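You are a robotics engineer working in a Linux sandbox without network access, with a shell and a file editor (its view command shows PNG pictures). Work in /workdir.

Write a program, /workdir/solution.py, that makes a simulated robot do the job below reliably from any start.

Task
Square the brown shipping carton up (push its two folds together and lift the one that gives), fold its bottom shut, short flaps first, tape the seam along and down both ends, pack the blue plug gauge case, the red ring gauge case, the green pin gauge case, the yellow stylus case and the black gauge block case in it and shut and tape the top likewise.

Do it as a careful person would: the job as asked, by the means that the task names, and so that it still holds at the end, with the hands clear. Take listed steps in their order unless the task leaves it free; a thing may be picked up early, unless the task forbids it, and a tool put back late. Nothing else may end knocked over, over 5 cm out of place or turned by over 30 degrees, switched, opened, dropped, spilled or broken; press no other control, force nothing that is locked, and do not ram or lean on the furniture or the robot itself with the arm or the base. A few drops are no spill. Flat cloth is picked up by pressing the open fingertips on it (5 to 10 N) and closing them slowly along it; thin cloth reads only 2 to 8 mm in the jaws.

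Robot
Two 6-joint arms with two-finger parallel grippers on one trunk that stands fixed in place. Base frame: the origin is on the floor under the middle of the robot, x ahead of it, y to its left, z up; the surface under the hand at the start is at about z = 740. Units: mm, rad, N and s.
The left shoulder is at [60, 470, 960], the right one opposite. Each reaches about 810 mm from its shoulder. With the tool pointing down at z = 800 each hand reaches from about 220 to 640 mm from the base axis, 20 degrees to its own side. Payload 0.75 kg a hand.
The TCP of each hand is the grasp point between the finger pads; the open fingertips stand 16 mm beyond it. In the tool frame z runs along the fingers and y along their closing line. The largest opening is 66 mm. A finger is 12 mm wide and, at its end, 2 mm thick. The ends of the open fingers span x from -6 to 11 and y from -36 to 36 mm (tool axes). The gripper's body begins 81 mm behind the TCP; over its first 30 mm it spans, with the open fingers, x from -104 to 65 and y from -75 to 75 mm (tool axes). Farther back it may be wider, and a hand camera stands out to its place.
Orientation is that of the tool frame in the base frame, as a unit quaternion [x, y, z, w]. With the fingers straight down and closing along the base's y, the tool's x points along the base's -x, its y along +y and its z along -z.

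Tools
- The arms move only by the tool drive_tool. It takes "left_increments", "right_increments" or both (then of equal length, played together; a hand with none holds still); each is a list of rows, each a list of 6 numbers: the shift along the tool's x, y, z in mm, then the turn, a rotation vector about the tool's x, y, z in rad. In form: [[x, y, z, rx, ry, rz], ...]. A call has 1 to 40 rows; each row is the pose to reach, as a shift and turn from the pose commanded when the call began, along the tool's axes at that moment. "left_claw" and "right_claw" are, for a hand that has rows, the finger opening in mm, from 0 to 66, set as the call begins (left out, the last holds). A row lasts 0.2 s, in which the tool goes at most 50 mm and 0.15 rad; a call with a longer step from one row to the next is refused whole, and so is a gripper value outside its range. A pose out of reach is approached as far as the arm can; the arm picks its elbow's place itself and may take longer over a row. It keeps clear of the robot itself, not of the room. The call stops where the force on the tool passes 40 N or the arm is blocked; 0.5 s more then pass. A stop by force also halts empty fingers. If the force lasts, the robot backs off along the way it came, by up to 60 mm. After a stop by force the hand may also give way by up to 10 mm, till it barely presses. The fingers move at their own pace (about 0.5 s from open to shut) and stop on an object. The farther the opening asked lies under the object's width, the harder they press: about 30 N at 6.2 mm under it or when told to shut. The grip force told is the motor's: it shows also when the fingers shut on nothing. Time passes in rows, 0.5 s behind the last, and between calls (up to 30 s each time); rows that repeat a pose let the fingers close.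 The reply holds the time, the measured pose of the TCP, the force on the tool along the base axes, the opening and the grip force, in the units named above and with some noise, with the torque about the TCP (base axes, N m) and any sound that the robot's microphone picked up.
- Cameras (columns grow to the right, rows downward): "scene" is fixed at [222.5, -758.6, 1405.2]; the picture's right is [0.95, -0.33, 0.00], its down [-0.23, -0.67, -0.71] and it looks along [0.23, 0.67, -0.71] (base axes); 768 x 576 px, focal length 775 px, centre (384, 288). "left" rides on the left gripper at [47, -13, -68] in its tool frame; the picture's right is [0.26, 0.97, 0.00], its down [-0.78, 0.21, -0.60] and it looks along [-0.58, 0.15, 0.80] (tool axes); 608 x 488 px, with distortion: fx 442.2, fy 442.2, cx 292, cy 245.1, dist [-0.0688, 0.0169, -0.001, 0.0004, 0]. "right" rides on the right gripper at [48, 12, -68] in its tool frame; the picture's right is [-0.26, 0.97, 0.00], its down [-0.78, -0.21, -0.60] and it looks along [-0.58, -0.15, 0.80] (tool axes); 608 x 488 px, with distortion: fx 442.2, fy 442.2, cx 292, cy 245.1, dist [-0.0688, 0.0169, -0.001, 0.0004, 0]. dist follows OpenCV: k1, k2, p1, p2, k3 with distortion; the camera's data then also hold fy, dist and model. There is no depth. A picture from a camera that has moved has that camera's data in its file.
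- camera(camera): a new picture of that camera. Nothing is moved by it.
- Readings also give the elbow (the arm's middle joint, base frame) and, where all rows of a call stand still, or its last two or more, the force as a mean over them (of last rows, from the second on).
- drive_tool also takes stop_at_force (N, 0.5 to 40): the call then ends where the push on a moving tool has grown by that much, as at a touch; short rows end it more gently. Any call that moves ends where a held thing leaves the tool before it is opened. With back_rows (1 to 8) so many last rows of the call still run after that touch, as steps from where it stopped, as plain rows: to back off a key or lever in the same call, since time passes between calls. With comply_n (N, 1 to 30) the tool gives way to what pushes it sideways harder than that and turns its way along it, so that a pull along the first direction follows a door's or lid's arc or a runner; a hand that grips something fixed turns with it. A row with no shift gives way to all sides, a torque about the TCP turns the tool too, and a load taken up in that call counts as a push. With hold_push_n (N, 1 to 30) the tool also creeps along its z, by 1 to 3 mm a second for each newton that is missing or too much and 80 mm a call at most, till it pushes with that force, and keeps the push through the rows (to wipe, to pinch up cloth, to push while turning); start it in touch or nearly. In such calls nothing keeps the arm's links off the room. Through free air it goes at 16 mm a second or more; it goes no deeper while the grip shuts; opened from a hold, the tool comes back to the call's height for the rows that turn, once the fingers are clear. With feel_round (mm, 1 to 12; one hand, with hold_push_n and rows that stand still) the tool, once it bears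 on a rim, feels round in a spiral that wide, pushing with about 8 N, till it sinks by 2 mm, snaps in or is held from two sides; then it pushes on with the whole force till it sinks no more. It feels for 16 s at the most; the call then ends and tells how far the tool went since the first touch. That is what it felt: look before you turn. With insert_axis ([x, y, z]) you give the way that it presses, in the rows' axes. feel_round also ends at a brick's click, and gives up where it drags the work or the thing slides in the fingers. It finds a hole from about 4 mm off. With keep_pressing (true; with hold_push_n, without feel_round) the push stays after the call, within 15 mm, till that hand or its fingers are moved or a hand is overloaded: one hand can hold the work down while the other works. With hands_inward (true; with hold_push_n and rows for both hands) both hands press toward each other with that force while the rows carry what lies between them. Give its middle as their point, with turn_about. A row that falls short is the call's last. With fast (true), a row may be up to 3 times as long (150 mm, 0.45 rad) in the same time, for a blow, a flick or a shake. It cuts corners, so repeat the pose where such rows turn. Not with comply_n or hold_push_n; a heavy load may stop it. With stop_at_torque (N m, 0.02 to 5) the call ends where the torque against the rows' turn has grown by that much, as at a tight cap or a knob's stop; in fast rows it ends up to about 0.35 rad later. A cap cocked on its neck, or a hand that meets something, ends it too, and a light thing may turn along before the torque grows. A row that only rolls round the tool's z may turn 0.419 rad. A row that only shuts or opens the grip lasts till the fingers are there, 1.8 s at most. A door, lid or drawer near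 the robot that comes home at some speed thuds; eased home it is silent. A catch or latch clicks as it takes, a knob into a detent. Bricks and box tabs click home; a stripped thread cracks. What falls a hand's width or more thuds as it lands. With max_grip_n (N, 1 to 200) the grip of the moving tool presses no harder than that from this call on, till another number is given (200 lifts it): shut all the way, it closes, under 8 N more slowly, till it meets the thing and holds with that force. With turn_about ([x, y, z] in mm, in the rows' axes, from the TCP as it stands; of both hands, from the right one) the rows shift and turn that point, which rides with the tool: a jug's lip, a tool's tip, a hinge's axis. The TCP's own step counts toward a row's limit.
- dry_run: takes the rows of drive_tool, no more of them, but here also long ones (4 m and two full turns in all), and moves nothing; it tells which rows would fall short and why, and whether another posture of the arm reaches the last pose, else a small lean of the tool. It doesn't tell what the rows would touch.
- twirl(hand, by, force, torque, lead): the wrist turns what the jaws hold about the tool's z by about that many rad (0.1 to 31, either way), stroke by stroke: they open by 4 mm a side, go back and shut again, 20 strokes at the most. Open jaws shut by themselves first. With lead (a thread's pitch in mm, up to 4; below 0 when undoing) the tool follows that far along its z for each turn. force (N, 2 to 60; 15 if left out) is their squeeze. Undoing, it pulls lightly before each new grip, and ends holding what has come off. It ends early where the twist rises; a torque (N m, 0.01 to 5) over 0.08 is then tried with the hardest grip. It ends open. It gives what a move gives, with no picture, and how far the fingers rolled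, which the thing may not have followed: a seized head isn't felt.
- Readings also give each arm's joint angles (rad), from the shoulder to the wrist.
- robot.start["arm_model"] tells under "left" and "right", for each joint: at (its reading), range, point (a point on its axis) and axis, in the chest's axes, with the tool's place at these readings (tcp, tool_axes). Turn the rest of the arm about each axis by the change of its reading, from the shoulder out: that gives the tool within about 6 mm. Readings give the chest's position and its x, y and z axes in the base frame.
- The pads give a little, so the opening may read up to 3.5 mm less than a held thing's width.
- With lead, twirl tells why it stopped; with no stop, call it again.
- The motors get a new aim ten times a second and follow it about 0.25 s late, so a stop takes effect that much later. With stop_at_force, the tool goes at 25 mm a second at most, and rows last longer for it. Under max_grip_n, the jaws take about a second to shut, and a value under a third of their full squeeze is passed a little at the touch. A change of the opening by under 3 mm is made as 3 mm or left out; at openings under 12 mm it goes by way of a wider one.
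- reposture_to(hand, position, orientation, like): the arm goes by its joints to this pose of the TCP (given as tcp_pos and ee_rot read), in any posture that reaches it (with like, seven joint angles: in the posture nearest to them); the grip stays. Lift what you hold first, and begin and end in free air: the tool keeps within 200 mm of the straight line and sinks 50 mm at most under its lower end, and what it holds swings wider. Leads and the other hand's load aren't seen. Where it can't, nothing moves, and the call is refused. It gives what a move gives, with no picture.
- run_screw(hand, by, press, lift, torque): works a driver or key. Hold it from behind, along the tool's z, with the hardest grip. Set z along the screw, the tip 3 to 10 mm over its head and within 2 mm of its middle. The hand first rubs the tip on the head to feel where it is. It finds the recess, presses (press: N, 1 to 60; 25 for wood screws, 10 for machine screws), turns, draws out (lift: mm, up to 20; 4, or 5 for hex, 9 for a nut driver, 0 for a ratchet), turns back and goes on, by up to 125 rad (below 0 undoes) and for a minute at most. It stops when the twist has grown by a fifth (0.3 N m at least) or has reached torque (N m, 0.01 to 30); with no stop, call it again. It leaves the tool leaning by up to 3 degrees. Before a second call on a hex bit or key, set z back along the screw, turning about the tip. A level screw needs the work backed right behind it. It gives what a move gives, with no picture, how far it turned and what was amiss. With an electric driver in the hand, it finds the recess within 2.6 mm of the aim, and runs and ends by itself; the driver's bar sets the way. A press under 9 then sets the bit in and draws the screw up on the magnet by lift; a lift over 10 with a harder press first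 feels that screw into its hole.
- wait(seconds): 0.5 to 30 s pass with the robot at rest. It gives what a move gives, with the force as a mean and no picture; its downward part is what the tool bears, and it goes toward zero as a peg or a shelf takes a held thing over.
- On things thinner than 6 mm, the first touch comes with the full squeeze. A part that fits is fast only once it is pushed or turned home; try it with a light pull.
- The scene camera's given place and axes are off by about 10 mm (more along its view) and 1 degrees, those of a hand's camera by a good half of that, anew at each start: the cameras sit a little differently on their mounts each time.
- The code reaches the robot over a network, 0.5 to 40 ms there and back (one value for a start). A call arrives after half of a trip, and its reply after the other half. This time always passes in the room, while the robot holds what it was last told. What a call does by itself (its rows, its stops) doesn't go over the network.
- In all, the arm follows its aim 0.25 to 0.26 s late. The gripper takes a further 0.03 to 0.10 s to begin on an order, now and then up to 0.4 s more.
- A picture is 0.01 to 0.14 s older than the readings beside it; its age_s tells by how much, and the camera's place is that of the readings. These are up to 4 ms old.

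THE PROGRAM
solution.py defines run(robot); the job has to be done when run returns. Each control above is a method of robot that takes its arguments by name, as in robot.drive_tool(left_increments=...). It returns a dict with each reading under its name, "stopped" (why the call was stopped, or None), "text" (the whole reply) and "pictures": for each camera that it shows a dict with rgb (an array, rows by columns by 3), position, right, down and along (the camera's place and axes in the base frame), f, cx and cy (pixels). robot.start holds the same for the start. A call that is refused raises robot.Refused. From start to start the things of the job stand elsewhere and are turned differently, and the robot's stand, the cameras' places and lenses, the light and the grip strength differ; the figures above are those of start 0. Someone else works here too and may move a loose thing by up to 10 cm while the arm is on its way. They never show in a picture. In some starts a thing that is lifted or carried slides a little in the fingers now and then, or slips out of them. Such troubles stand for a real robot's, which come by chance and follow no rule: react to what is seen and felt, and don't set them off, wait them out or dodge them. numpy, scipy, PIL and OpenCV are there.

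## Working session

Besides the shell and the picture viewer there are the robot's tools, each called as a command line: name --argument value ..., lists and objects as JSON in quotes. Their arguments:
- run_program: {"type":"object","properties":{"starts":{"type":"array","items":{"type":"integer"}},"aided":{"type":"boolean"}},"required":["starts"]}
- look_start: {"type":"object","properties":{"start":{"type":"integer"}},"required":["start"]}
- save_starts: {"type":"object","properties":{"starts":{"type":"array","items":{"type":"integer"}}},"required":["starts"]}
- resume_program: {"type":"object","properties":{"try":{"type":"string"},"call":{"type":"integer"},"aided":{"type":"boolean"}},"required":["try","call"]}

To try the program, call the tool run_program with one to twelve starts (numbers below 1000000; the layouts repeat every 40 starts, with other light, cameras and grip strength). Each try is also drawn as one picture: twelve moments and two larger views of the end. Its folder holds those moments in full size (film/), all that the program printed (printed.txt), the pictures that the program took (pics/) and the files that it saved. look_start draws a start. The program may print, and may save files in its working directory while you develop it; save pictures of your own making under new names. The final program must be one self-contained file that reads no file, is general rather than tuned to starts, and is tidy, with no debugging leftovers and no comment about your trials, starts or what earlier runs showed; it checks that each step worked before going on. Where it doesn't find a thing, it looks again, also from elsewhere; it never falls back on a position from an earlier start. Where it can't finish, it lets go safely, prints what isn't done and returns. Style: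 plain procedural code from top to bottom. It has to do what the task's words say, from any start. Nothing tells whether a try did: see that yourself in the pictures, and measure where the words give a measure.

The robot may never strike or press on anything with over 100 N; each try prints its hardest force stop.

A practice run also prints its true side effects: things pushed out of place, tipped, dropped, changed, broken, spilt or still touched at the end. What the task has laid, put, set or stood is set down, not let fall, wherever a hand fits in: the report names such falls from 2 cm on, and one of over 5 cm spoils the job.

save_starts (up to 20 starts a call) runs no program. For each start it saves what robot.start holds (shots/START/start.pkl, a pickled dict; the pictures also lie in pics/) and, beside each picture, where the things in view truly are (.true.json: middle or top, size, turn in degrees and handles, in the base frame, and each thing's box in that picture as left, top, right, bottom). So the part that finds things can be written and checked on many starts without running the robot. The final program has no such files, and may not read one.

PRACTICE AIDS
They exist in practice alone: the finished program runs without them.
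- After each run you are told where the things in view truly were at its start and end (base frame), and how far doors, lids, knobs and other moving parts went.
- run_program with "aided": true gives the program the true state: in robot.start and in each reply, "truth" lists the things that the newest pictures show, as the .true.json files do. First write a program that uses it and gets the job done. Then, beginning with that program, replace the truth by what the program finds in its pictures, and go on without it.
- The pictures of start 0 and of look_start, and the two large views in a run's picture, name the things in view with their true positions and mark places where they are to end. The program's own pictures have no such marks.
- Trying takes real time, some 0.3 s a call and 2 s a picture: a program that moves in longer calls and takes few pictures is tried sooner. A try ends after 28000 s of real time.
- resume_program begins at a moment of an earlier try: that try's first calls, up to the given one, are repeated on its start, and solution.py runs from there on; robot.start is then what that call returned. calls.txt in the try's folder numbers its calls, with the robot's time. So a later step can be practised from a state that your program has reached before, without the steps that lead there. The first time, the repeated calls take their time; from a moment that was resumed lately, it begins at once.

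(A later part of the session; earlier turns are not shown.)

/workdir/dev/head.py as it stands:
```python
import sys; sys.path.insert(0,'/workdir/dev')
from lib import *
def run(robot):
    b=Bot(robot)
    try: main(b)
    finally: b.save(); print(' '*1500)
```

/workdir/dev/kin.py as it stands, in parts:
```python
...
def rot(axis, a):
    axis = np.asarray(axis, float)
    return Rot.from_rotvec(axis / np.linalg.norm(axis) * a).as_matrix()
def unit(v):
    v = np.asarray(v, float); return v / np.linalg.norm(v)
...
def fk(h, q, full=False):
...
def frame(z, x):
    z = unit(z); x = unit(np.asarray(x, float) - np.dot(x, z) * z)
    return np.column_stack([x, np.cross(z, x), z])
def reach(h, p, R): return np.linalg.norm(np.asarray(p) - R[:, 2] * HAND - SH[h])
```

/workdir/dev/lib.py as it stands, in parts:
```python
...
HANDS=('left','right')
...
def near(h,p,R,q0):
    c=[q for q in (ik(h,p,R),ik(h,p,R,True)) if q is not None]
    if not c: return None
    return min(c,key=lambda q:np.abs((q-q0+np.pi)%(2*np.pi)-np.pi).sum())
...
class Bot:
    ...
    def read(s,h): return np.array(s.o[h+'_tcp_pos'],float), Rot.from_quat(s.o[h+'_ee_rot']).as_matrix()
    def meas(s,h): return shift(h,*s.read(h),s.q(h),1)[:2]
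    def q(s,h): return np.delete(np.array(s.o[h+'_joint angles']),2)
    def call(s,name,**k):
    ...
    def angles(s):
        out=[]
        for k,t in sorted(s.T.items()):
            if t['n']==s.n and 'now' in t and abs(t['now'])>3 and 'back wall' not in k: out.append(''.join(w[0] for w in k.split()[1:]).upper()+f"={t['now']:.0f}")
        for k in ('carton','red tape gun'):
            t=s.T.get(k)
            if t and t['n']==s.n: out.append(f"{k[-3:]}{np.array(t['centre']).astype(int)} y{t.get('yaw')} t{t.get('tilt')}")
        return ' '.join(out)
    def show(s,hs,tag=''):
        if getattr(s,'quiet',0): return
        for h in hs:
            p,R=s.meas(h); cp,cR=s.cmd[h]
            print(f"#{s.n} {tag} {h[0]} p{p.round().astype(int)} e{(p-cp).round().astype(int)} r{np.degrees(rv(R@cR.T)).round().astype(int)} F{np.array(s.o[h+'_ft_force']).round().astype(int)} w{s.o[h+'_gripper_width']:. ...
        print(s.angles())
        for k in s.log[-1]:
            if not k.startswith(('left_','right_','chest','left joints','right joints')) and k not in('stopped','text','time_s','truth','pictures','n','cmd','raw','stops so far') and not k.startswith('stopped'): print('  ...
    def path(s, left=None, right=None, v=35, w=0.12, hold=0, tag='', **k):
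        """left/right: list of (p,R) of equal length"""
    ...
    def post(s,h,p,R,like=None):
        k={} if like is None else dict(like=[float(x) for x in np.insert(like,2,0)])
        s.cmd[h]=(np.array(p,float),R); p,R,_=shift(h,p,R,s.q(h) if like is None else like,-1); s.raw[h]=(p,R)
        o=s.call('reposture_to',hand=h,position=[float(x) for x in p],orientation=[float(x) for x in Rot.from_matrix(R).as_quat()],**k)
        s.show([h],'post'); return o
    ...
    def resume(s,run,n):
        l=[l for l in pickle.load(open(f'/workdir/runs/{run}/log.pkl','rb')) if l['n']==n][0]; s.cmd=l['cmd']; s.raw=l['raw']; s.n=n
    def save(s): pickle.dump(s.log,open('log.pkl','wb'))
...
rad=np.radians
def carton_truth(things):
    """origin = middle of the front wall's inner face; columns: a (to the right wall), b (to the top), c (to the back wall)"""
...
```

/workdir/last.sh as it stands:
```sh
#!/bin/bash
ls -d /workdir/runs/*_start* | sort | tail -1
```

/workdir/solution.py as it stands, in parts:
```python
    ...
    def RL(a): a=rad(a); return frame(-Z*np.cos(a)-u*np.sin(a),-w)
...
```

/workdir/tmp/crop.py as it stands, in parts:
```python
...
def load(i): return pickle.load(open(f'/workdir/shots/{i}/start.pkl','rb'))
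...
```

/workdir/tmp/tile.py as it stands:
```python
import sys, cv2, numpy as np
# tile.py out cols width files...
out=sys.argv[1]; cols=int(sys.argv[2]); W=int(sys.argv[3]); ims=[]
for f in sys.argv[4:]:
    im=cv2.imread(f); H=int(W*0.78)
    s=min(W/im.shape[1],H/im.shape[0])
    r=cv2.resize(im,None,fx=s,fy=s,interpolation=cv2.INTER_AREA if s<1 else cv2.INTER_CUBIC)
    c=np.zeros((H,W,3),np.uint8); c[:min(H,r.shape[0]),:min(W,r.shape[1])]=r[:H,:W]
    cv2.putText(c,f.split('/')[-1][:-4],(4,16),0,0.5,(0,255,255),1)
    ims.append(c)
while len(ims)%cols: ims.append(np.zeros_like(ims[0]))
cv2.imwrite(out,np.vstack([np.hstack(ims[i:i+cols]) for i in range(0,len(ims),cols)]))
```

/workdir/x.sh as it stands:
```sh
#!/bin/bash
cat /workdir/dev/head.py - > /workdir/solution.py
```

```bash
cd /workdir; cat > tmp/lay.py <<'E'
import json,glob,sys,pickle
sys.path.insert(0,'dev')
from lib import *
L={}
for s in range(40):
    T={}
    for c in ('scene','left','right'):
        for t in json.load(open(f'shots/{s}/pics/000_{c}.true.json'))['things']: T[t['name']]=t
    C,R,th=carton_truth(list(T.values())); u=-R[:,0]; w=R[:,1]
    tr=T.get('grey outgoing tray'); FL=C+118*u; FR=C-278*u
    st=pickle.load(open(f'shots/{s}/start.pkl','rb'))
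    yaw=np.degrees(np.arctan2(w[1],w[0]))
    g=''
    if tr:
        a=rad(tr['yaw']); A=rot(Z,a); P=np.array([[x,y,0] for x in np.linspace(-95,95,39) for y in np.linspace(-135,135,55)])@A.T+tr['centre']
        U=(P-FL)@u; W=(P-FL)@w
        g=f"tray {np.array(tr['centre'][:2])} {tr['yaw']:.0f} gap {U[abs(W)<45].min() if (abs(W)<45).any() else -1:.0f} all {U[abs(W)<135].min():.0f}"
    a=rad(27); RL=frame(-Z*np.cos(a)-u*np.sin(a),u)
    print(s,C[:2].round(),f'{yaw:.0f} FL',FL[:2].round(),f"rl {reach('left',FL+[0,0,12],RL):.0f} FR",FR[:2].round(),f"rr {reach('right',FR+[0,0,12],frame(-Z,X)):.0f}",g,np.array(st['chest position']).round())
E
python3 tmp/lay.py
```

```text
0 [ 390. -152.] 2 FL [387. -34.] rl 526 FR [ 398. -430.] rr 340 tray [365.  80.] -91 gap 17 all 13 [ -0.  -0. 960.]
1 [510. -50.] 0 FL [510.  68.] rl 548 FR [ 510. -328.] rr 472 tray [530. 210.] -90 gap 47 all 47 [ -0.   0. 960.]
2 [509.  -1.] -16 FL [541. 113.] rl 574 FR [ 434. -268.] rr 425 tray [412. 254.] 91 gap 37 all 11 [  0.  -0. 960.]
3 [ 438. -116.] -3 FL [444.   2.] rl 542 FR [ 424. -393.] rr 372 tray [398. 173.] -5 gap 30 all 30 [  0.   0. 960.]
4 [ 499. -171.] 18 FL [462. -59.] rl 581 FR [ 586. -436.] rr 527 tray [488. 119.] -89 gap 74 all 46 [  0.   0. 960.]
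5 [ 453. -106.] -16 FL [485.   7.] rl 586 FR [ 379. -374.] rr 333 tray [480. 160.] -90 gap 48 all 23 [ -0.  -0. 960.]
6 [ 394. -172.] -8 FL [410. -56.] rl 568 FR [ 354. -448.] rr 295 tray [412. 112.] -105 gap 63 all 56 [  0.   0. 960.]
7 [ 500. -200.] 10 FL [478. -84.] rl 615 FR [ 550. -473.] rr 490 tray [525.  62.] -85 gap 42 all 34 [  0.  -0. 960.]
8 [340. -30.] 7 FL [326.  87.] rl 389 FR [ 374. -306.] rr 354 tray [349. 260.] -109 gap 64 all 25 [ -0.   0. 960.]
9 [477. -90.] -20 FL [518.  21.] rl 609 FR [ 383. -351.] rr 344 tray [398. 213.] -4 gap -1 all 12 [  0.  -0. 960.]
10 [ 360. -222.] -4 FL [ 369. -105.] rl 579 FR [ 339. -500.] rr 280 tray [331.  49.] -81 gap 54 all 33 [  0.  -0. 960.]
11 [ 384. -158.] 2 FL [380. -40.] rl 526 FR [ 394. -436.] rr 336 tray [379. 116.] -82 gap 56 all 47 [  0.  -0. 960.]
12 [ 456. -151.] 11 FL [434. -35.] rl 549 FR [ 508. -424.] rr 450 tray [465. 104.] -82 gap 37 all 32 [ -0.  -0. 960.]
13 [ 488. -206.] -30 FL [ 547. -104.] rl 728 FR [ 350. -447.] rr 291 tray [485.  67.] -92 gap 61 all 12 [  0.   0. 960.]
14 [ 465. -141.] 3 FL [458. -24.] rl 564 FR [ 480. -419.] rr 424 tray [476. 116.] -88 gap 43 all 41 [ -0.  -0. 960.]
15 [ 429. -239.] -11 FL [ 451. -123.] rl 649 FR [ 376. -512.] rr 319 tray [371.  74.] -178 gap 57 all 35 [ -0.   0. 960.]
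16 [ 496. -158.] -18 FL [534. -46.] rl 662 FR [ 409. -422.] rr 352 tray [483. 105.] -91 gap 44 all 16 [  0.   0. 960.]
17 [ 380. -134.] 6 FL [368. -16.] rl 497 FR [ 408. -410.] rr 353  [ -0.   0. 960.]
18 [ 476. -214.] -12 FL [501. -99.] rl 665 FR [ 418. -486.] rr 359 tray [478.  54.] -96 gap 50 all 41 [ -0.  -0. 960.]
19 [ 416. -144.] 15 FL [386. -30.] rl 512 FR [ 487. -413.] rr 431 tray [419. 155.] -82 gap 79 all 69 [  0.  -0. 960.]
20 [ 453. -209.] -7 FL [467. -91.] rl 630 FR [ 421. -485.] rr 362 tray [419.  51.] -90 gap 43 all 32 [  0.   0. 960.]
21 [ 354. -210.] 8 FL [337. -93.] rl 543 FR [ 391. -486.] rr 332 tray [362.  73.] -77 gap 58 all 55 [  0.  -0. 960.]
22 [ 456. -132.] 18 FL [419. -20.] rl 522 FR [ 544. -395.] rr 490 tray [541. 168.] -4 gap 47 all 11 [  0.   0. 960.]
23 [ 447. -195.] -3 FL [454. -77.] rl 607 FR [ 432. -473.] rr 372  [  0.   0. 960.]
24 [404. -80.] -7 FL [419.  37.] rl 506 FR [ 368. -356.] rr 329 tray [370. 169.] -88 gap 32 all 17 [ -0.   0. 960.]
25 [ 345. -146.] -7 FL [360. -29.] rl 515 FR [ 311. -422.] rr 255 tray [380. 110.] -90 gap 39 all 29 [ -0.  -0. 960.]
26 [ 339. -165.] 14 FL [310. -51.] rl 490 FR [ 408. -435.] rr 350 tray [385. 119.] -84 gap 61 all 48 [ -0.  -0. 960.]
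27 [314.  -8.] -23 FL [359. 100.] rl 441 FR [ 205. -264.] rr 252 tray [330. 260.] -90 gap 52 all 15 [  0.   0. 960.]
28 [ 460. -100.] -0 FL [460.  18.] rl 540 FR [ 460. -378.] rr 410 tray [480. 160.] -90 gap 47 all 47 [  0.   0. 960.]
29 [ 369. -149.] -24 FL [417. -41.] rl 583 FR [ 254. -402.] rr 206 tray [380. 110.] -90 gap 42 all 1 [  0.   0. 960.]
30 [360. -50.] 0 FL [360.  68.] rl 433 FR [ 360. -328.] rr 332 tray [339. 221.] -95 gap 52 all 47 [  0.   0. 960.]
31 [423. -91.] -2 FL [428.  27.] rl 513 FR [ 412. -369.] rr 366 tray [367. 154.] 84 gap 23 all 21 [ -0.  -0. 960.]
32 [ 337. -165.] 4 FL [329. -48.] rl 503 FR [ 354. -443.] rr 295 tray [375. 119.] -94 gap 69 all 57 [ -0.  -0. 960.]
33 [ 442. -114.] 11 FL [419.   1.] rl 511 FR [ 495. -387.] rr 443 tray [395. 165.] -90 gap 61 all 46 [ -0.   0. 960.]
34 [408.  -5.] -10 FL [429. 111.] rl 471 FR [ 359. -278.] rr 355  [  0.  -0. 960.]
35 [446. -66.] 3 FL [439.  52.] rl 498 FR [ 463. -343.] rr 422 tray [480. 210.] -90 gap 60 all 55 [  0.  -0. 960.]
36 [ 409. -158.] 1 FL [408. -40.] rl 545 FR [ 413. -436.] rr 354 tray [431. 114.] -90 gap 59 all 57 [  0.   0. 960.]
37 [439. -66.] -2 FL [442.  52.] rl 506 FR [ 432. -344.] rr 393 tray [384. 183.] 95 gap 36 all 26 [  0.  -0. 960.]
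38 [ 410. -100.] -0 FL [410.  18.] rl 504 FR [ 410. -378.] rr 362 tray [430. 160.] -90 gap 47 all 47 [ -0.   0. 960.]
39 [ 410. -100.] 0 FL [410.  18.] rl 504 FR [ 410. -378.] rr 362 tray [430. 160.] -90 gap 47 all 47 [ -0.   0. 960.]
```

```bash
cd /workdir; ./x.sh <<'E'
def main(b):
    b.resume('015_start38',11)
    u=Y; C=np.array([410,-100,743.5])
    def RL(a): a=rad(a); return frame(-Z*np.cos(a)-u*np.sin(a),u)
    def RR(a): a=rad(a); return frame(-Z*np.cos(a)-u*np.sin(a),-u)
    L=lambda p,a=27:(p-RL(a)@[-5,0,13],RL(a))
    Rt=lambda p,a=0:(p-RR(a)@[-8,0,6],RR(a))
    FL=C+118*u
    def pose(t,k=None):
        s=np.interp(t,[45,60],[38,90]); d=-u*np.cos(rad(t))+Z*np.sin(rad(t))
        k=np.interp(t,[45,70,85,100,120],[8,12,22,22,10]) if k is None else k
        return L(FL-u*(s+6)-Z*np.interp(t,[45,60],[5,-2])-X*10,np.interp(t,[50,70],[27,45])), Rt(C-u*(115+s)+d*(163-k),np.interp(t,[20,80],[0,27]))
    t0=45
    for t in (60,70,80,86):
        P=[pose(x) for x in np.linspace(t0,t,4)[1:]]; t0=t
        b.path(left=[p[0] for p in P],right=[p[1] for p in P],v=10,tag=str(t))
    b.pic('scene')
    b.by('left',[0,20,0],v=5); b.by('left',[0,20,40],v=10); b.by('left',[0,120,80])
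    for t in (100,120,135,148,135,120,105,90,80):
        P=[pose(x)[1] for x in np.linspace(t0,t,4)[1:]]; t0=t
        b.path(right=P,v=12,tag=str(t))
        if t==148: b.pic('scene')
    b.by('right',[0,-20,40])
    b.pic('left','right','scene'); print(b.angles())
E
cat > pr.sh <<'E'
#!/bin/bash
cat ${1:-$(/workdir/last.sh)}/printed.txt | sed 's/gun\[[^|]*//; s/ *$//' | cut -c1-${2:-230}
E
chmod +x pr.sh
```

```text
(no output)
```

resume_program --try "runs/015_start38" --call 11 --aided true

```text
start 38: the program ran to its end; ended at 39 s after 22 calls; force stops 0; side effects: none; picture: runs/020_start38/film.png
truly, at the start (base frame, mm): brown shipping carton middle [410.0, -100.0, 742.0], turned -90.0 degrees; blue plug gauge case middle [492.0, 206.0, 758.0], turned -90.0 degrees; brown shipping carton inside top [365.0, -100.0, 823.0], turned -90.0 degrees; red ring gauge case middle [512.0, 120.0, 759.0], turned -90.0 degrees; green pin gauge case middle [350.0, 120.0, 760.0], turned -90.0 degrees; yellow stylus case middle [365.0, 206.0, 757.0], turned -90.0 degrees; black gauge block case middle [430.0, 120.0, 758.0], turned -90.0 degrees; grey outgoing tray middle [430.0, 160.0, 748.0], turned -90.0 degrees; brown shipping carton left bottom flap middle [323.0, -65.0, 748.0], turned to 0.0 degrees (shut 90.0, open 0.0); brown shipping carton front bottom flap middle [319.0, -100.0, 742.0], turned to 0.0 degrees (shut 90.0, open 0.0); brown shipping carton left wall middle [410.0, -65.0, 748.0], turned to 2.0 degrees (shut 90.0, open 0.0); brown shipping carton back bottom flap middle [319.0, -260.0, 751.0], turned to 0.0 degrees (shut 90.0, open 0.0); brown shipping carton back wall middle [410.0, -260.0, 751.0], turned to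 178.0 degrees (shut 90.0, open 0.0); brown shipping carton right bottom flap middle [323.0, -295.0, 745.0], turned to -0.0 degrees (shut 90.0, open 0.0); brown shipping carton left top flap middle [497.0, -65.0, 748.0], turned to 0.0 degrees (shut 90.0, open 0.0); brown shipping carton front top flap middle [501.0, -100.0, 742.0], turned to 0.0 degrees (shut 90.0, open 0.0)
truly, at the end (base frame, mm): brown shipping carton middle [410.0, -162.0, 742.0], turned -87.0 degrees; blue plug gauge case middle [492.0, 206.0, 758.0], turned -90.0 degrees; red ring gauge case middle [512.0, 120.0, 759.0], turned -90.0 degrees; green pin gauge case middle [350.0, 120.0, 760.0], turned -90.0 degrees; yellow stylus case middle [365.0, 206.0, 757.0], turned -90.0 degrees; black gauge block case middle [430.0, 120.0, 758.0], turned -90.0 degrees; brown shipping carton right wall middle [416.0, -292.0, 822.0], turned to 80.9 degrees (shut 90.0, open 0.0); brown shipping carton right bottom flap middle [329.0, -295.0, 822.0], turned to 0.4 degrees (shut 90.0, open 0.0); grey outgoing tray middle [430.0, 160.0, 748.0], turned -90.0 degrees; brown shipping carton right top flap middle [504.0, -287.0, 822.0], turned to 0.9 degrees (shut 90.0, open 0.0); brown shipping carton left wall middle [405.0, -58.0, 823.0], turned to 80.9 degrees (shut 90.0, open 0.0); brown shipping carton back wall middle [411.0, -187.0, 903.0], turned to 99.1 degrees (shut 90.0, open 0.0); brown shipping carton left top flap middle [493.0, -54.0, 823.0], turned to 0.6 degrees (shut 90.0, open 0.0); brown shipping carton left bottom flap middle [318.0, -62.0, 823.0], turned to 0.0 degrees (shut 90.0, open 0.0); brown shipping carton back bottom flap middle [320.0, -192.0, 903.0], turned to 0.0 degrees (shut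 90.0, open 0.0); brown shipping carton back top flap middle [503.0, -183.0, 904.0], turned to -0.8 degrees (shut 90.0, open 0.0)
truly, parts that move: brown shipping carton left bottom flap turns from 90 (shut) to 0 (open) degrees: 0 at the start, 0 to 0 on the way, 0 at the end; brown shipping carton front bottom flap turns from 90 (shut) to 0 (open) degrees: 0 at the start, 0 to 0.4 on the way, 0.4 at the end; brown shipping carton left wall turns from 90 (shut) to 0 (open) degrees: 2 at the start, 2 to 135 on the way, 80.9 at the end; brown shipping carton back bottom flap turns from 90 (shut) to 0 (open) degrees: 0 at the start, 0 to 0 on the way, 0 at the end; brown shipping carton back wall turns from 90 (shut) to 0 (open) degrees: 178 at the start, 45 to 178 on the way, 99.1 at the end; brown shipping carton right bottom flap turns from 90 (shut) to 0 (open) degrees: -0 at the start, -0 to 0.4 on the way, 0.4 at the end; brown shipping carton left top flap turns from 90 (shut) to 0 (open) degrees: 0 at the start, -0.9 to 0.6 on the way, 0.6 at the end; brown shipping carton front top flap turns from 90 (shut) to 0 (open) degrees: 0 at the start, 0 to 1.2 on the way, 1 at the end
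1] w66  | LW=119 RW=119 ton[ 405 -183  742] y-87.0 t0
#22 135 r p[ 410 -203  865] e[ 0 -1  4] r[1 0 0] F[-6 -6  1] w66  | LW=133 RW=133 ton[ 405 -182  742] y-87.0 t0
#23 148 r p[ 416 -185  855] e[ 6 -5 21] r[ 1 -1  1] F[ -8 -13  21] w66  | LW=135 RW=135 ton[ 410 -163  742] y-87.0 t0
#25 135 r p[ 409 -200  848] e[ -1   1 -12] r[-1  1  0] F[ 7  6 -1] w66  | LW=133 RW=133 ton[ 410 -163  742] y-87.0 t0
#26 120 r p[ 408 -231  874] e[ -2   2 -11] r[0 1 0] F[ 6  6 -1] w66  | LW=118 RW=118 ton[ 410 -162  742] y-87.0 t0
#27 105 r p[ 409 -270  882] e[-1  2 -9] r[0 1 0] F[ 6  5 -1] w66  | LW=105 RW=105 ton[ 410 -162  742] y-87.0 t0
#28 90 r p[ 409 -307  885] e[-1  2 -8] r[0 1 0] F[ 6  5 -2] w66  | LW=93 RW=93 ton[ 410 -162  742] y-87.0 t0
#29 80 r p[ 408 -333  886] e[-2  2 -9] r[0 1 0] F[ 6  4 -2] w66  | LW=83 RW=83 ton[ 410 -162  742] y-87.0 t0
#30  r p[ 407 -352  923] e[ -3   2 -11] r[0 1 0] F[ 1  1 -3] w66  | LW=81 RW=81 ton[ 410 -162  742] y-87.0 t0
LW=81 RW=81 ton[ 410 -162  742] y-87.0 t0
```

```bash
cd /workdir; ./pr.sh
```

```text
#12 60 l p[416 -52 759] e[16 15  6] r[ 1 -1  0] F[-7 27 16] w66  | #12 60 r p[ 408 -399  878] e[ -2 -12  -6] r[ 0  1 -1] F[  1 -10   5] w66  | LW=52 RW=52 ton[ 403 -177  744] y-89.0 t1
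#13 70 l p[417 -58 759] e[17  7  7] r[ 0 -1  1] F[ 3 14 11] w66  | #13 70 r p[ 411 -371  901] e[ 1 -9  7] r[0 0 0] F[ -5 -10  10] w66  | LW=67 RW=67 ton[ 404 -185  745] y-89.0 t1
#14 80 l p[417 -58 758] e[17  7  7] r[ 0 -1  1] F[ 3 11  8] w66  | #14 80 r p[ 411 -344  911] e[ 1 -9 16] r[ 0 -1  1] F[-11 -11  21] w66  | LW=77 RW=77 ton[ 404 -186  745] y-88.0 t2
#15 86 l p[417 -58 758] e[17  7  7] r[ 0 -1  1] F[ 3 10  8] w66  | #15 86 r p[ 411 -326  915] e[ 1 -6 21] r[ 0 -1  1] F[-12 -10  25] w66  | LW=84 RW=84 ton[ 405 -186  745] y-88.0 t2
#17  l p[406 -50 758] e[ 6 -5  7] r[-1  0  1] F[ 7 -9  4] w66  | LW=82 RW=82 ton[ 403 -185  742] y-87.0 t0
#18  l p[398 -25 775] e[ -2   0 -17] r[1 1 0] F[ 5 -5 -4] w66  | LW=82 RW=82 ton[ 403 -185  742] y-87.0 t0
#19  l p[401  90 860] e[  1  -4 -11] r[0 1 0] F[ 5 -4 -3] w66  | LW=82 RW=82 ton[ 403 -185  742] y-87.0 t0
#20 100 r p[ 410 -283  915] e[ 0  2 24] r[ 2 -1  2] F[-10  -2  26] w66  | LW=97 RW=97 ton[ 403 -185  742] y-87.0 t0
#21 120 r p[ 411 -234  888] e[ 1 -1  3] r[1 0 0] F[-6 -6  1] w66  | LW=119 RW=119 ton[ 405 -183  742] y-87.0 t0
#22 135 r p[ 410 -203  865] e[ 0 -1  4] r[1 0 0] F[-6 -6  1] w66  | LW=133 RW=133 ton[ 405 -182  742] y-87.0 t0
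#23 148 r p[ 416 -185  855] e[ 6 -5 21] r[ 1 -1  1] F[ -8 -13  21] w66  | LW=135 RW=135 ton[ 410 -163  742] y-87.0 t0
#25 135 r p[ 409 -200  848] e[ -1   1 -12] r[-1  1  0] F[ 7  6 -1] w66  | LW=133 RW=133 ton[ 410 -163  742] y-87.0 t0
#26 120 r p[ 408 -231  874] e[ -2   2 -11] r[0 1 0] F[ 6  6 -1] w66  | LW=118 RW=118 ton[ 410 -162  742] y-87.0 t0
#27 105 r p[ 409 -270  882] e[-1  2 -9] r[0 1 0] F[ 6  5 -1] w66  | LW=105 RW=105 ton[ 410 -162  742] y-87.0 t0
#28 90 r p[ 409 -307  885] e[-1  2 -8] r[0 1 0] F[ 6  5 -2] w66  | LW=93 RW=93 ton[ 410 -162  742] y-87.0 t0
#29 80 r p[ 408 -333  886] e[-2  2 -9] r[0 1 0] F[ 6  4 -2] w66  | LW=83 RW=83 ton[ 410 -162  742] y-87.0 t0
#30  r p[ 407 -352  923] e[ -3   2 -11] r[0 1 0] F[ 1  1 -3] w66  | LW=81 RW=81 ton[ 410 -162  742] y-87.0 t0
LW=81 RW=81 ton[ 410 -162  742] y-87.0 t0
```

```bash
cd /workdir
./x.sh <<'E'
def main(b):
    b.resume('020_start38',33)
    b.pic('scene')
    C,R,th=b.ct(); C[2]=743.5; u=-R[:,0]; u[2]=0; u=unit(u); w=np.cross(u,Z)
    RR=frame(-Z,-u)
    def top(t,k): 
        d=-u*np.cos(rad(t))+Z*np.sin(rad(t))
        return (C-u*(115-18)+Z*3.5+d*(160-k)-RR@[2,0,16],RR)
    t0=np.degrees(th)
    b.path(right=[top(t0,-25)]); b.path(right=[top(t0,16)],v=8,hold=1)
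    for t in (100,120,135,145,135,110,90):
        P=[top(x,np.interp(x,[100,130],[16,4])) for x in np.linspace(t0,t,4)[1:]]; t0=t
        b.path(right=P,v=12,tag=str(t),hold=1)
    b.by('right',[0,0,60])
    b.pic('scene')
    C,R,th=b.ct(); u=-R[:,0]; u[2]=0; u=unit(u); w=np.cross(u,Z); M=C+Z*80
    G=M+Z*35
    def hand(h,out,ang=0,at=G):
        s=-SIDE[h]; a=rad(20)
        R=frame(-s*u*np.cos(a)+w*np.sin(a),-w); p=s*u*(118.5+out)-R@[8,0,16]
        T=rot(u,rad(ang))
        return at+T@p,T@R
    for h in HANDS:
        for ang in (0,45,90): print(h,ik(h,*hand(h,0,ang)))
    b.path(left=[hand('left',50,0,G+Z*100)],right=[hand('right',50,0,G+Z*100)],left_claw=50,right_claw=50)
    b.path(left=[hand('left',15)],right=[hand('right',15)])
    b.path(left=[hand('left',-12)],right=[hand('right',-12)],v=6,hold=1)
    b.pic('scene')
    W=[(0,60),(30,95),(60,95),(90,60),(90,35)]
    for a,z in W:
        at=M+Z*(35+z)+w*35*np.sin(rad(a))
        b.path(left=[hand('left',-12,a,at)],right=[hand('right',-12,a,at)],v=12,w=0.08)
    b.pic('scene')
    at=M+Z*(131-83.5-3)+w*35
    b.path(left=[hand('left',-12,90,at)],right=[hand('right',-12,90,at)],v=6,hold=1)
    b.path(left=[hand('left',25,90,at)],right=[hand('right',25,90,at)],v=10,hold=1)
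    b.pic('scene')
E
```

```text
(no output)
```

resume_program --try "runs/020_start38" --call 33 --aided true

```text
start 38: the program ran to its end; ended at 75 s after 25 calls; force stops 0; side effects: rp carton left top is still touched; picture: runs/021_start38/film.png
truly, at the start (base frame, mm): brown shipping carton middle [410.0, -100.0, 742.0], turned -90.0 degrees; blue plug gauge case middle [492.0, 206.0, 758.0], turned -90.0 degrees; brown shipping carton inside top [365.0, -100.0, 823.0], turned -90.0 degrees; red ring gauge case middle [512.0, 120.0, 759.0], turned -90.0 degrees; green pin gauge case middle [350.0, 120.0, 760.0], turned -90.0 degrees; yellow stylus case middle [365.0, 206.0, 757.0], turned -90.0 degrees; black gauge block case middle [430.0, 120.0, 758.0], turned -90.0 degrees; grey outgoing tray middle [430.0, 160.0, 748.0], turned -90.0 degrees; brown shipping carton left bottom flap middle [323.0, -65.0, 748.0], turned to 0.0 degrees (shut 90.0, open 0.0); brown shipping carton front bottom flap middle [319.0, -100.0, 742.0], turned to 0.0 degrees (shut 90.0, open 0.0); brown shipping carton left wall middle [410.0, -65.0, 748.0], turned to 2.0 degrees (shut 90.0, open 0.0); brown shipping carton back bottom flap middle [319.0, -260.0, 751.0], turned to 0.0 degrees (shut 90.0, open 0.0); brown shipping carton back wall middle [410.0, -260.0, 751.0], turned to 178.0 degrees (shut 90.0, open 0.0); brown shipping carton right bottom flap middle [323.0, -295.0, 745.0], turned to -0.0 degrees (shut 90.0, open 0.0); brown shipping carton left top flap middle [497.0, -65.0, 748.0], turned to 0.0 degrees (shut 90.0, open 0.0); brown shipping carton front top flap middle [501.0, -100.0, 742.0], turned to 0.0 degrees (shut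 90.0, open 0.0)
truly, at the end (base frame, mm): brown shipping carton middle [361.0, -124.0, 742.0], turned -70.0 degrees; blue plug gauge case middle [492.0, 206.0, 758.0], turned -90.0 degrees; brown shipping carton inside top [321.0, -139.0, 825.0], turned -70.0 degrees; red ring gauge case middle [512.0, 120.0, 759.0], turned -90.0 degrees; green pin gauge case middle [350.0, 120.0, 760.0], turned -90.0 degrees; yellow stylus case middle [365.0, 206.0, 757.0], turned -90.0 degrees; black gauge block case middle [430.0, 120.0, 758.0], turned -90.0 degrees; brown shipping carton left top flap middle [426.0, -44.0, 793.0], turned to 1.0 degrees (shut 90.0, open 0.0); brown shipping carton front top flap middle [447.0, -92.0, 742.0], turned to 0.8 degrees (shut 90.0, open 0.0); brown shipping carton left wall middle [344.0, -74.0, 794.0], turned to 37.4 degrees (shut 90.0, open 0.0); red tape gun middle [440.0, -463.0, 769.0], turned -4.0 degrees; brown shipping carton right wall middle [424.0, -292.0, 791.0], turned to 37.4 degrees (shut 90.0, open 0.0); brown shipping carton back top flap middle [492.0, -211.0, 841.0], turned to 1.2 degrees (shut 90.0, open 0.0); brown shipping carton right bottom flap middle [342.0, -322.0, 793.0], turned to 0.3 degrees (shut 90.0, open 0.0); brown shipping carton back wall middle [407.0, -243.0, 843.0], turned to 142.6 degrees (shut 90.0, open 0.0); brown shipping carton right top flap middle [506.0, -262.0, 791.0], turned to 0.7 degrees (shut 90.0, open 0.0)
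truly, parts that move: brown shipping carton left bottom flap turns from 90 (shut) to 0 (open) degrees: 0 at the start, 0 to 0 on the way, -0 at the end; brown shipping carton front bottom flap turns from 90 (shut) to 0 (open) degrees: 0 at the start, 0 to 1.1 on the way, 1.1 at the end; brown shipping carton left wall turns from 90 (shut) to 0 (open) degrees: 2 at the start, 2 to 135 on the way, 37.4 at the end; brown shipping carton back bottom flap turns from 90 (shut) to 0 (open) degrees: 0 at the start, 0 to 0.1 on the way, 0.1 at the end; brown shipping carton back wall turns from 90 (shut) to 0 (open) degrees: 178 at the start, 45 to 178 on the way, 142.6 at the end; brown shipping carton right bottom flap turns from 90 (shut) to 0 (open) degrees: -0 at the start, -0 to 0.4 on the way, 0.3 at the end; brown shipping carton left top flap turns from 90 (shut) to 0 (open) degrees: 0 at the start, -0.9 to 1 on the way, 1 at the end; brown shipping carton front top flap turns from 90 (shut) to 0 (open) degrees: 0 at the start, 0 to 1.4 on the way, 0.8 at the end
1 -118  941] e[ -1   1 -11] r[1 0 0] F[-4  4  0] w50  | #52  r p[ 439 -366  949] e[-3  1 -3] r[ 1  1 -1] F[-3  1 -1] w50  | LW=75 RW=75 ton[ 377 -202  742] y-77.0 t0 gun[ 440 -463  769] y-4.0 t0
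#53  l p[ 444 -119  918] e[-2  0  2] r[0 0 0] F[-7  7  1] w50  | #53  r p[ 444 -366  918] e[-2  1  2] r[1 0 0] F[-5  1  2] w50  | LW=75 RW=75 ton[ 377 -202  742] y-77.0 t0 gun[ 440 -463  769] y-4.0 t0
#54  l p[ 444 -119  897] e[-2 -1  5] r[0 0 0] F[-3  3  1] w50  | #54  r p[ 443 -366  897] e[-2  2  5] r[1 0 0] F[-4  1  3] w50  | LW=61 RW=61 ton[ 373 -183  742] y-77.0 t0 gun[ 440 -463  769] y-4.0 t0
#56  l p[ 444 -119  867] e[-2 -1  1] r[0 0 0] F[-7  8  3] w50  | #56  r p[ 443 -366  870] e[-3  2  4] r[1 0 0] F[-4  0  4] w50  | LW=45 RW=45 ton[ 364 -151  742] y-77.0 t0 gun[ 440 -463  769] y-4.0 t0
#57  l p[443 -84 848] e[ -3  -2 -18] r[1 1 0] F[ 6 -7 -2] w50  | #57  r p[ 444 -401  868] e[-2  4  2] r[1 0 0] F[-5  3  2] w50  | LW=37 RW=37 ton[ 362 -124  742] y-70.0 t1 gun[ 440 -463  769] y-4.0 t0
```

```bash
cd /workdir; ./pr.sh
```

```text
#35  r p[ 413 -288  934] e[ -4  -2 -12] r[-1  2  0] F[ 1  0 -3] w66  | LW=81 RW=81 ton[ 410 -162  742] y-87.0 t0
#36  r p[ 417 -279  923] e[ 2  0 18] r[ 1 -1  0] F[-3 -3 27] w66  | LW=81 RW=81 ton[ 410 -162  742] y-87.0 t0
#37 100 r p[ 415 -228  923] e[ 1  4 18] r[ 2 -2  0] F[-5 -1 15] w66  | LW=100 RW=100 ton[ 410 -162  742] y-87.0 t0
#38 120 r p[ 410 -180  901] e[-2  1  6] r[1 0 0] F[-5 -4  2] w66  | LW=122 RW=122 ton[ 408 -171  742] y-87.0 t0
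#39 135 r p[ 409 -149  877] e[ 0 -2  4] r[0 0 0] F[-6 -4  2] w66  | LW=135 RW=135 ton[ 408 -170  742] y-87.0 t0
#40 145 r p[ 415 -132  878] e[ 6 -3 26] r[ 1 -2  0] F[ -9 -12  21] w66  | LW=135 RW=135 ton[ 414 -154  742] y-87.0 t0
#41 135 r p[ 410 -139  877] e[1 8 4] r[ 1 -1  0] F[6 7 8] w66  | LW=135 RW=135 ton[ 409 -160  742] y-87.0 t0
#42 110 r p[ 410 -204  894] e[-3  2 -8] r[0 1 0] F[6 5 1] w66  | LW=126 RW=126 ton[ 407 -205  742] y-89.0 t0
#43 90 r p[ 414 -254  901] e[-1  3 -6] r[0 1 0] F[5 5 1] w66  | RW=122 ton[ 411 -243  742] y-90.0 t0
#44  r p[ 411 -256  953] e[ -3   0 -14] r[0 2 0] F[ 1  1 -3] w66  | LW=94 RW=94 ton[ 411 -243  742] y-90.0 t0
left [ 0.9  1.   1.4  2.8  0.9 -1.3]
left [ 0.9  0.9  1.4  2.4  0.6 -0.3]
left [0.8 0.9 1.2 1.7 0.7 1.1]
right [-0.3  0.7  2.2  1.6  1.6 -1.4]
right [-0.3  0.6  2.2  1.4  1.4 -0.4]
right [-0.3  0.6  2.   1.2  1.4  0.5]
#46  l p[413 -54 960] e[0 2 2] r[0 0 0] F[-4  5  1] w50  | #46  r p[ 414 -428  960] e[1 1 2] r[ 0 -1  1] F[0 0 2] w50  | LW=90 RW=90 ton[ 411 -243  742] y-90.0 t0
#47  l p[413 -90 860] e[0 1 2] r[0 0 0] F[-2  4  4] w50  | #47  r p[ 411 -393  864] e[-2  2  5] r[1 0 0] F[-6 -1 10] w50  | LW=90 RW=90 ton[ 411 -243  742] y-90.0 t0
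#48  l p[ 428 -108  861] e[15 11  3] r[0 0 2] F[-6 22  7] w50  | #48  r p[ 421 -382  865] e[  8 -14   6] r[ 2 -1 -3] F[ -4 -20  13] w50  | LW=89 RW=89 ton[ 421 -242  742] y-92.0 t0
#50  l p[ 430 -105  887] e[ 17  13 -32] r[2 2 2] F[ 5  7 -7] w50  | #50  r p[ 420 -378  915] e[  7 -10  -3] r[ 2  1 -2] F[  4 -15  -4] w50  | LW=82 RW=82 ton[ 418 -237  780] y-93.0 t7
#51  l p[ 442 -106  909] e[ 12  13 -43] r[4 2 2] F[-1 13 -6] w50  | #51  r p[ 433 -378  946] e[  3 -10  -7] r[ 2  1 -2] F[ -1 -12  -3] w50  | LW=82 RW=82 ton[ 372 -236  827] y-93.0 t33
#52  l p[ 441 -118  941] e[ -1   1 -11] r[1 0 0] F[-4  4  0] w50  | #52  r p[ 439 -366  949] e[-3  1 -3] r[ 1  1 -1] F[-3  1 -1] w50  | LW=75 RW=75 ton[ 377 -202  742] y-77.0 t0
#53  l p[ 444 -119  918] e[-2  0  2] r[0 0 0] F[-7  7  1] w50  | #53  r p[ 444 -366  918] e[-2  1  2] r[1 0 0] F[-5  1  2] w50  | LW=75 RW=75 ton[ 377 -202  742] y-77.0 t0
#54  l p[ 444 -119  897] e[-2 -1  5] r[0 0 0] F[-3  3  1] w50  | #54  r p[ 443 -366  897] e[-2  2  5] r[1 0 0] F[-4  1  3] w50  | LW=61 RW=61 ton[ 373 -183  742] y-77.0 t0
#56  l p[ 444 -119  867] e[-2 -1  1] r[0 0 0] F[-7  8  3] w50  | #56  r p[ 443 -366  870] e[-3  2  4] r[1 0 0] F[-4  0  4] w50  | LW=45 RW=45 ton[ 364 -151  742] y-77.0 t0
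#57  l p[443 -84 848] e[ -3  -2 -18] r[1 1 0] F[ 6 -7 -2] w50  | #57  r p[ 444 -401  868] e[-2  4  2] r[1 0 0] F[-5  3  2] w50  | LW=37 RW=37 ton[ 362 -124  742] y-70.0 t1
```

```bash
cd /workdir; d=$(./last.sh); ls $d/film $d/pics | grep png; python3 tmp/tile.py tmp/a.png 3 520 $(ls $d/film/*.png | tail -6)
```

```text
00_13s.png
01_19s.png
02_30s.png
03_36s.png
04_39s.png
05_44s.png
06_54s.png
07_55s.png
08_63s.png
09_68s.png
10_75s.png
11_75s.png
042_scene.png
043_scene.png
057_scene.png
062_scene.png
069_scene.png
072_scene.png
```

View /workdir/tmp/a.png

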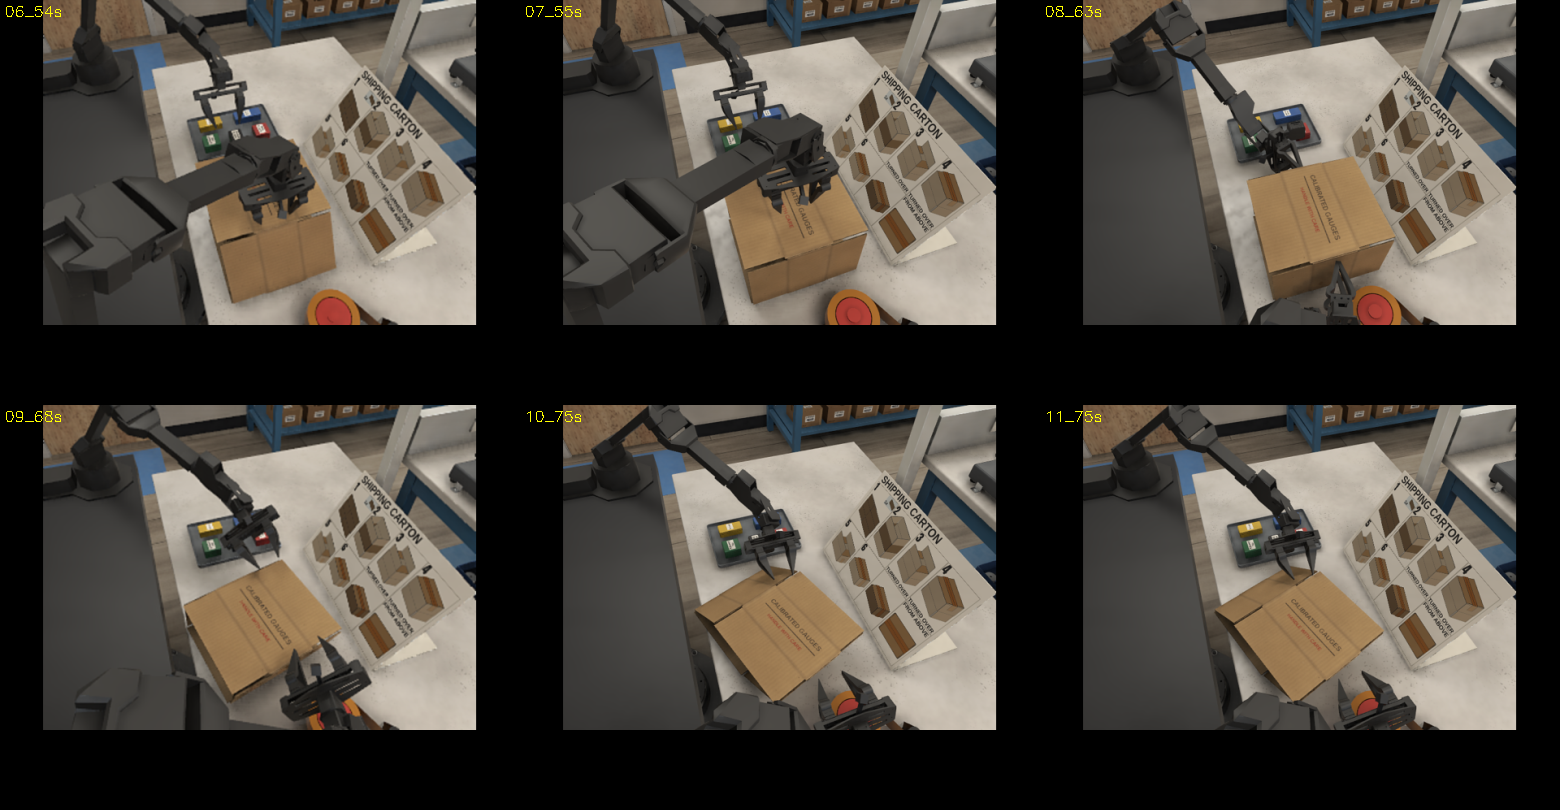

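```bash
cd /workdir; cat > tmp/stiff.py <<'E'
import sys,pickle,glob
sys.path.insert(0,'dev')
from lib import *
np.set_printoptions(precision=3)
def jac(h,q):
    p,R,P,A=fk(h,q,True)
    return np.array([np.r_[np.cross(a,(p-o)/1000),a] for o,a in zip(P,A)]).T
D={h:[] for h in HANDS}
for r in sorted(glob.glob('runs/0*')):
    if int(r[5:8])<int(sys.argv[1]): continue
    try: L=pickle.load(open(r+'/log.pkl','rb'))
    except: continue
    prev={}
    for l in L[1:]:
        if 'left_joint angles' not in l or not l.get('raw'): continue
        for h in HANDS:
            q=np.delete(np.array(l[h+'_joint angles']),2)
            qc=near(h,*l['raw'][h],q)
            if qc is None or l['stopped']: prev.pop(h,None); continue
            dq=q-prev.get(h,q); prev[h]=q
            if np.abs(dq).max()<0.002: continue
            tau=-jac(h,q).T@np.r_[l[h+'_ft_force'],l[h+'_moment']]
            D[h].append(np.r_[qc-q,tau,dq,q])
import cv2
img=np.full((520,1560,3),255,np.uint8)
for i,h in enumerate(HANDS):
    d=np.array(D[h]); print(h,len(d))
    for j in range(6):
        e=d[:,j]; t=d[:,6+j]; m=np.abs(e)<0.2
        k=np.polyfit(e[m],t[m],1); print(j,k.round(2),'res',np.std(t[m]-np.polyval(k,e[m])).round(3),'e med',np.median(np.abs(e)).round(4),'tau max',np.abs(t).max().round(1))
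        s=np.percentile(np.abs(t),98)*1.2; se=np.percentile(np.abs(e),98)*1.2
        cv2.putText(img,f'{j} e{se:.3f} t{s:.2f}',(j*260+5,i*260+15),0,.45,(0,0,0))
        cv2.line(img,(j*260,i*260+130),(j*260+250,i*260+130),(200,200,200));cv2.line(img,(j*260+130,i*260),(j*260+130,i*260+250),(200,200,200))
        for a,b,c in zip(e,t,d[:,12+j]): cv2.circle(img,(int(j*260+130+120*a/se),int(i*260+130-120*b/s)),2,(255,0,0) if c>0 else (0,0,255),-1)
cv2.imwrite('tmp/a.png',img); pickle.dump(D,open('tmp/stiff.pkl','wb'))
E
python3 tmp/stiff.py 9
```

```text
left 178
0 [73.19  0.61] res 1.716 e med 0.0043 tau max 8.0
1 [62.49  1.13] res 1.51 e med 0.0126 tau max 6.4
2 [149.45  -1.21] res 1.387 e med 0.0063 tau max 5.7
3 [33.29  0.07] res 0.419 e med 0.0085 tau max 2.0
4 [95.5  -0.01] res 1.399 e med 0.007 tau max 5.6
5 [7.86 0.05] res 0.081 e med 0.0074 tau max 0.6
right 221
0 [121.91   0.33] res 0.947 e med 0.0055 tau max 11.8
1 [59.34  0.69] res 1.877 e med 0.0192 tau max 9.7
2 [32.73  0.04] res 1.87 e med 0.0081 tau max 7.1
3 [42.09  0.89] res 0.882 e med 0.0122 tau max 5.3
4 [27.26 -0.28] res 1.351 e med 0.0053 tau max 4.9
5 [ 6.73 -0.07] res 0.152 e med 0.011 tau max 0.8
```

View /workdir/tmp/a.png

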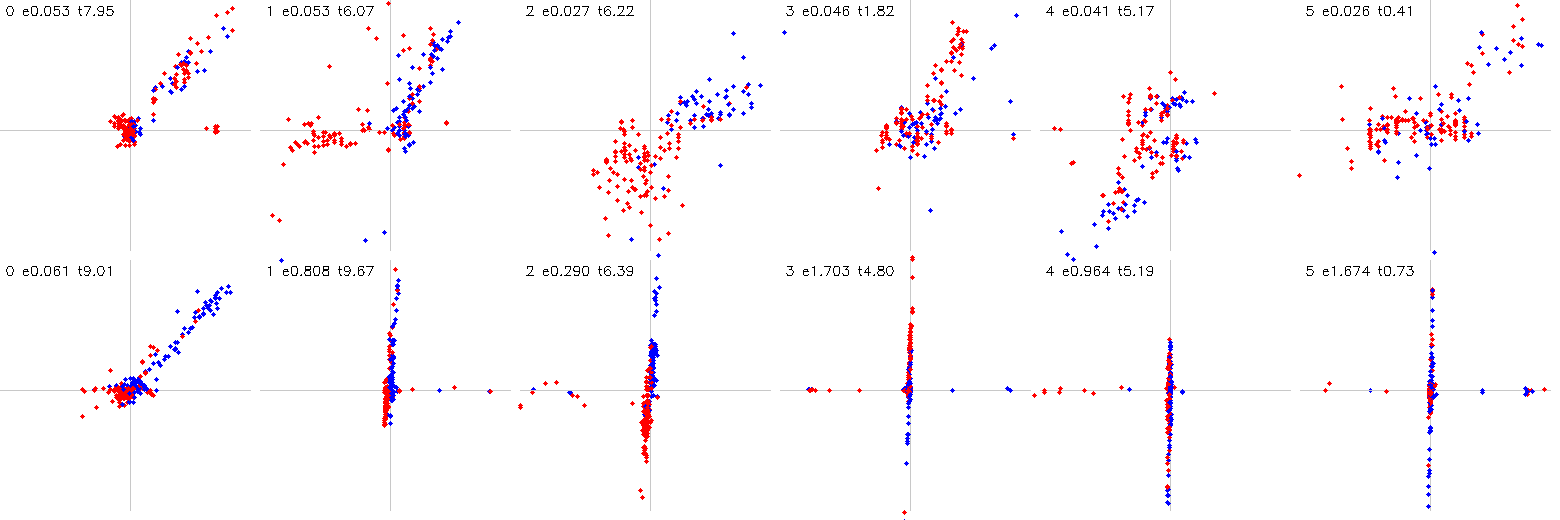

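```bash
cd /workdir
./x.sh <<'E'
def main(b):
    import lib
    lib.OFF['left'][:]=0; lib.OFF['right'][:]=0
    for h in HANDS: b.cmd[h]=b.read(h)
    rng=np.random.default_rng(0); b.quiet=True
    b.path(left=[([400,300,1000],frame(-Z,-X))],right=[([400,-300,1000],frame(-Z,-X))])
    for k in range(14):
        Q={}
        for h in HANDS:
            s=SIDE[h]
            while True:
                p=np.array([rng.uniform(300,520),-s*rng.uniform(150,450),rng.uniform(930,1150)])
                R=mat(rng.normal(size=3)*0.5)@frame(-Z,-X); q=ik(h,p,R)
                if q is None or reach(h,p,R)>560 or np.any(q<LIM[:,0]+.35) or np.any(q>LIM[:,1]-.35) or q[4]<0.6 or abs(q[3])>1.5: continue
                Q[h]=q; break
        for h in HANDS: b.post(h,*fk(h,Q[h]),Q[h])
        for i in range(8):
            for h in HANDS: Q[h]=Q[h]+rng.choice([-1,1],6)*rng.uniform(0.04,0.08,6)*[1,1,1,1.5,1.5,1.5]-(b.q(h)-Q[h])*0
            try: b.path(**{h:[fk(h,Q[h])] for h in HANDS},v=15,w=0.05,hold=int(k%2)*3)
            except Exception as e: print(e); break
    b.path(left=[([400,380,1000],frame(-Z,-X))],right=[([400,-300,1000],frame(-Z,-X))],left_claw=0,right_claw=0)
    for pl,pr in (([400,380],[410,-260]),([550,400],[330,-150])):
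        b.path(left=[([*pl,790],frame(-Z,-X))],right=[([*pr,800],frame(-Z,-X))])
        b.path(left=[([*pl,750],frame(-Z,-X))],right=[([*pr,760],frame(-Z,-X))],v=10)
        for d in ([0,0,-8],[0,0,-8],[0,0,-6],[5,0,0],[-10,0,0],[5,5,0],[0,-10,0],[0,5,8],[0,0,8],[0,0,8],[0,0,60]):
            b.path(**{h:[(b.cmd[h][0]+d,b.cmd[h][1])] for h in HANDS},v=10,hold=2)
E
```

```text
(no output)
```

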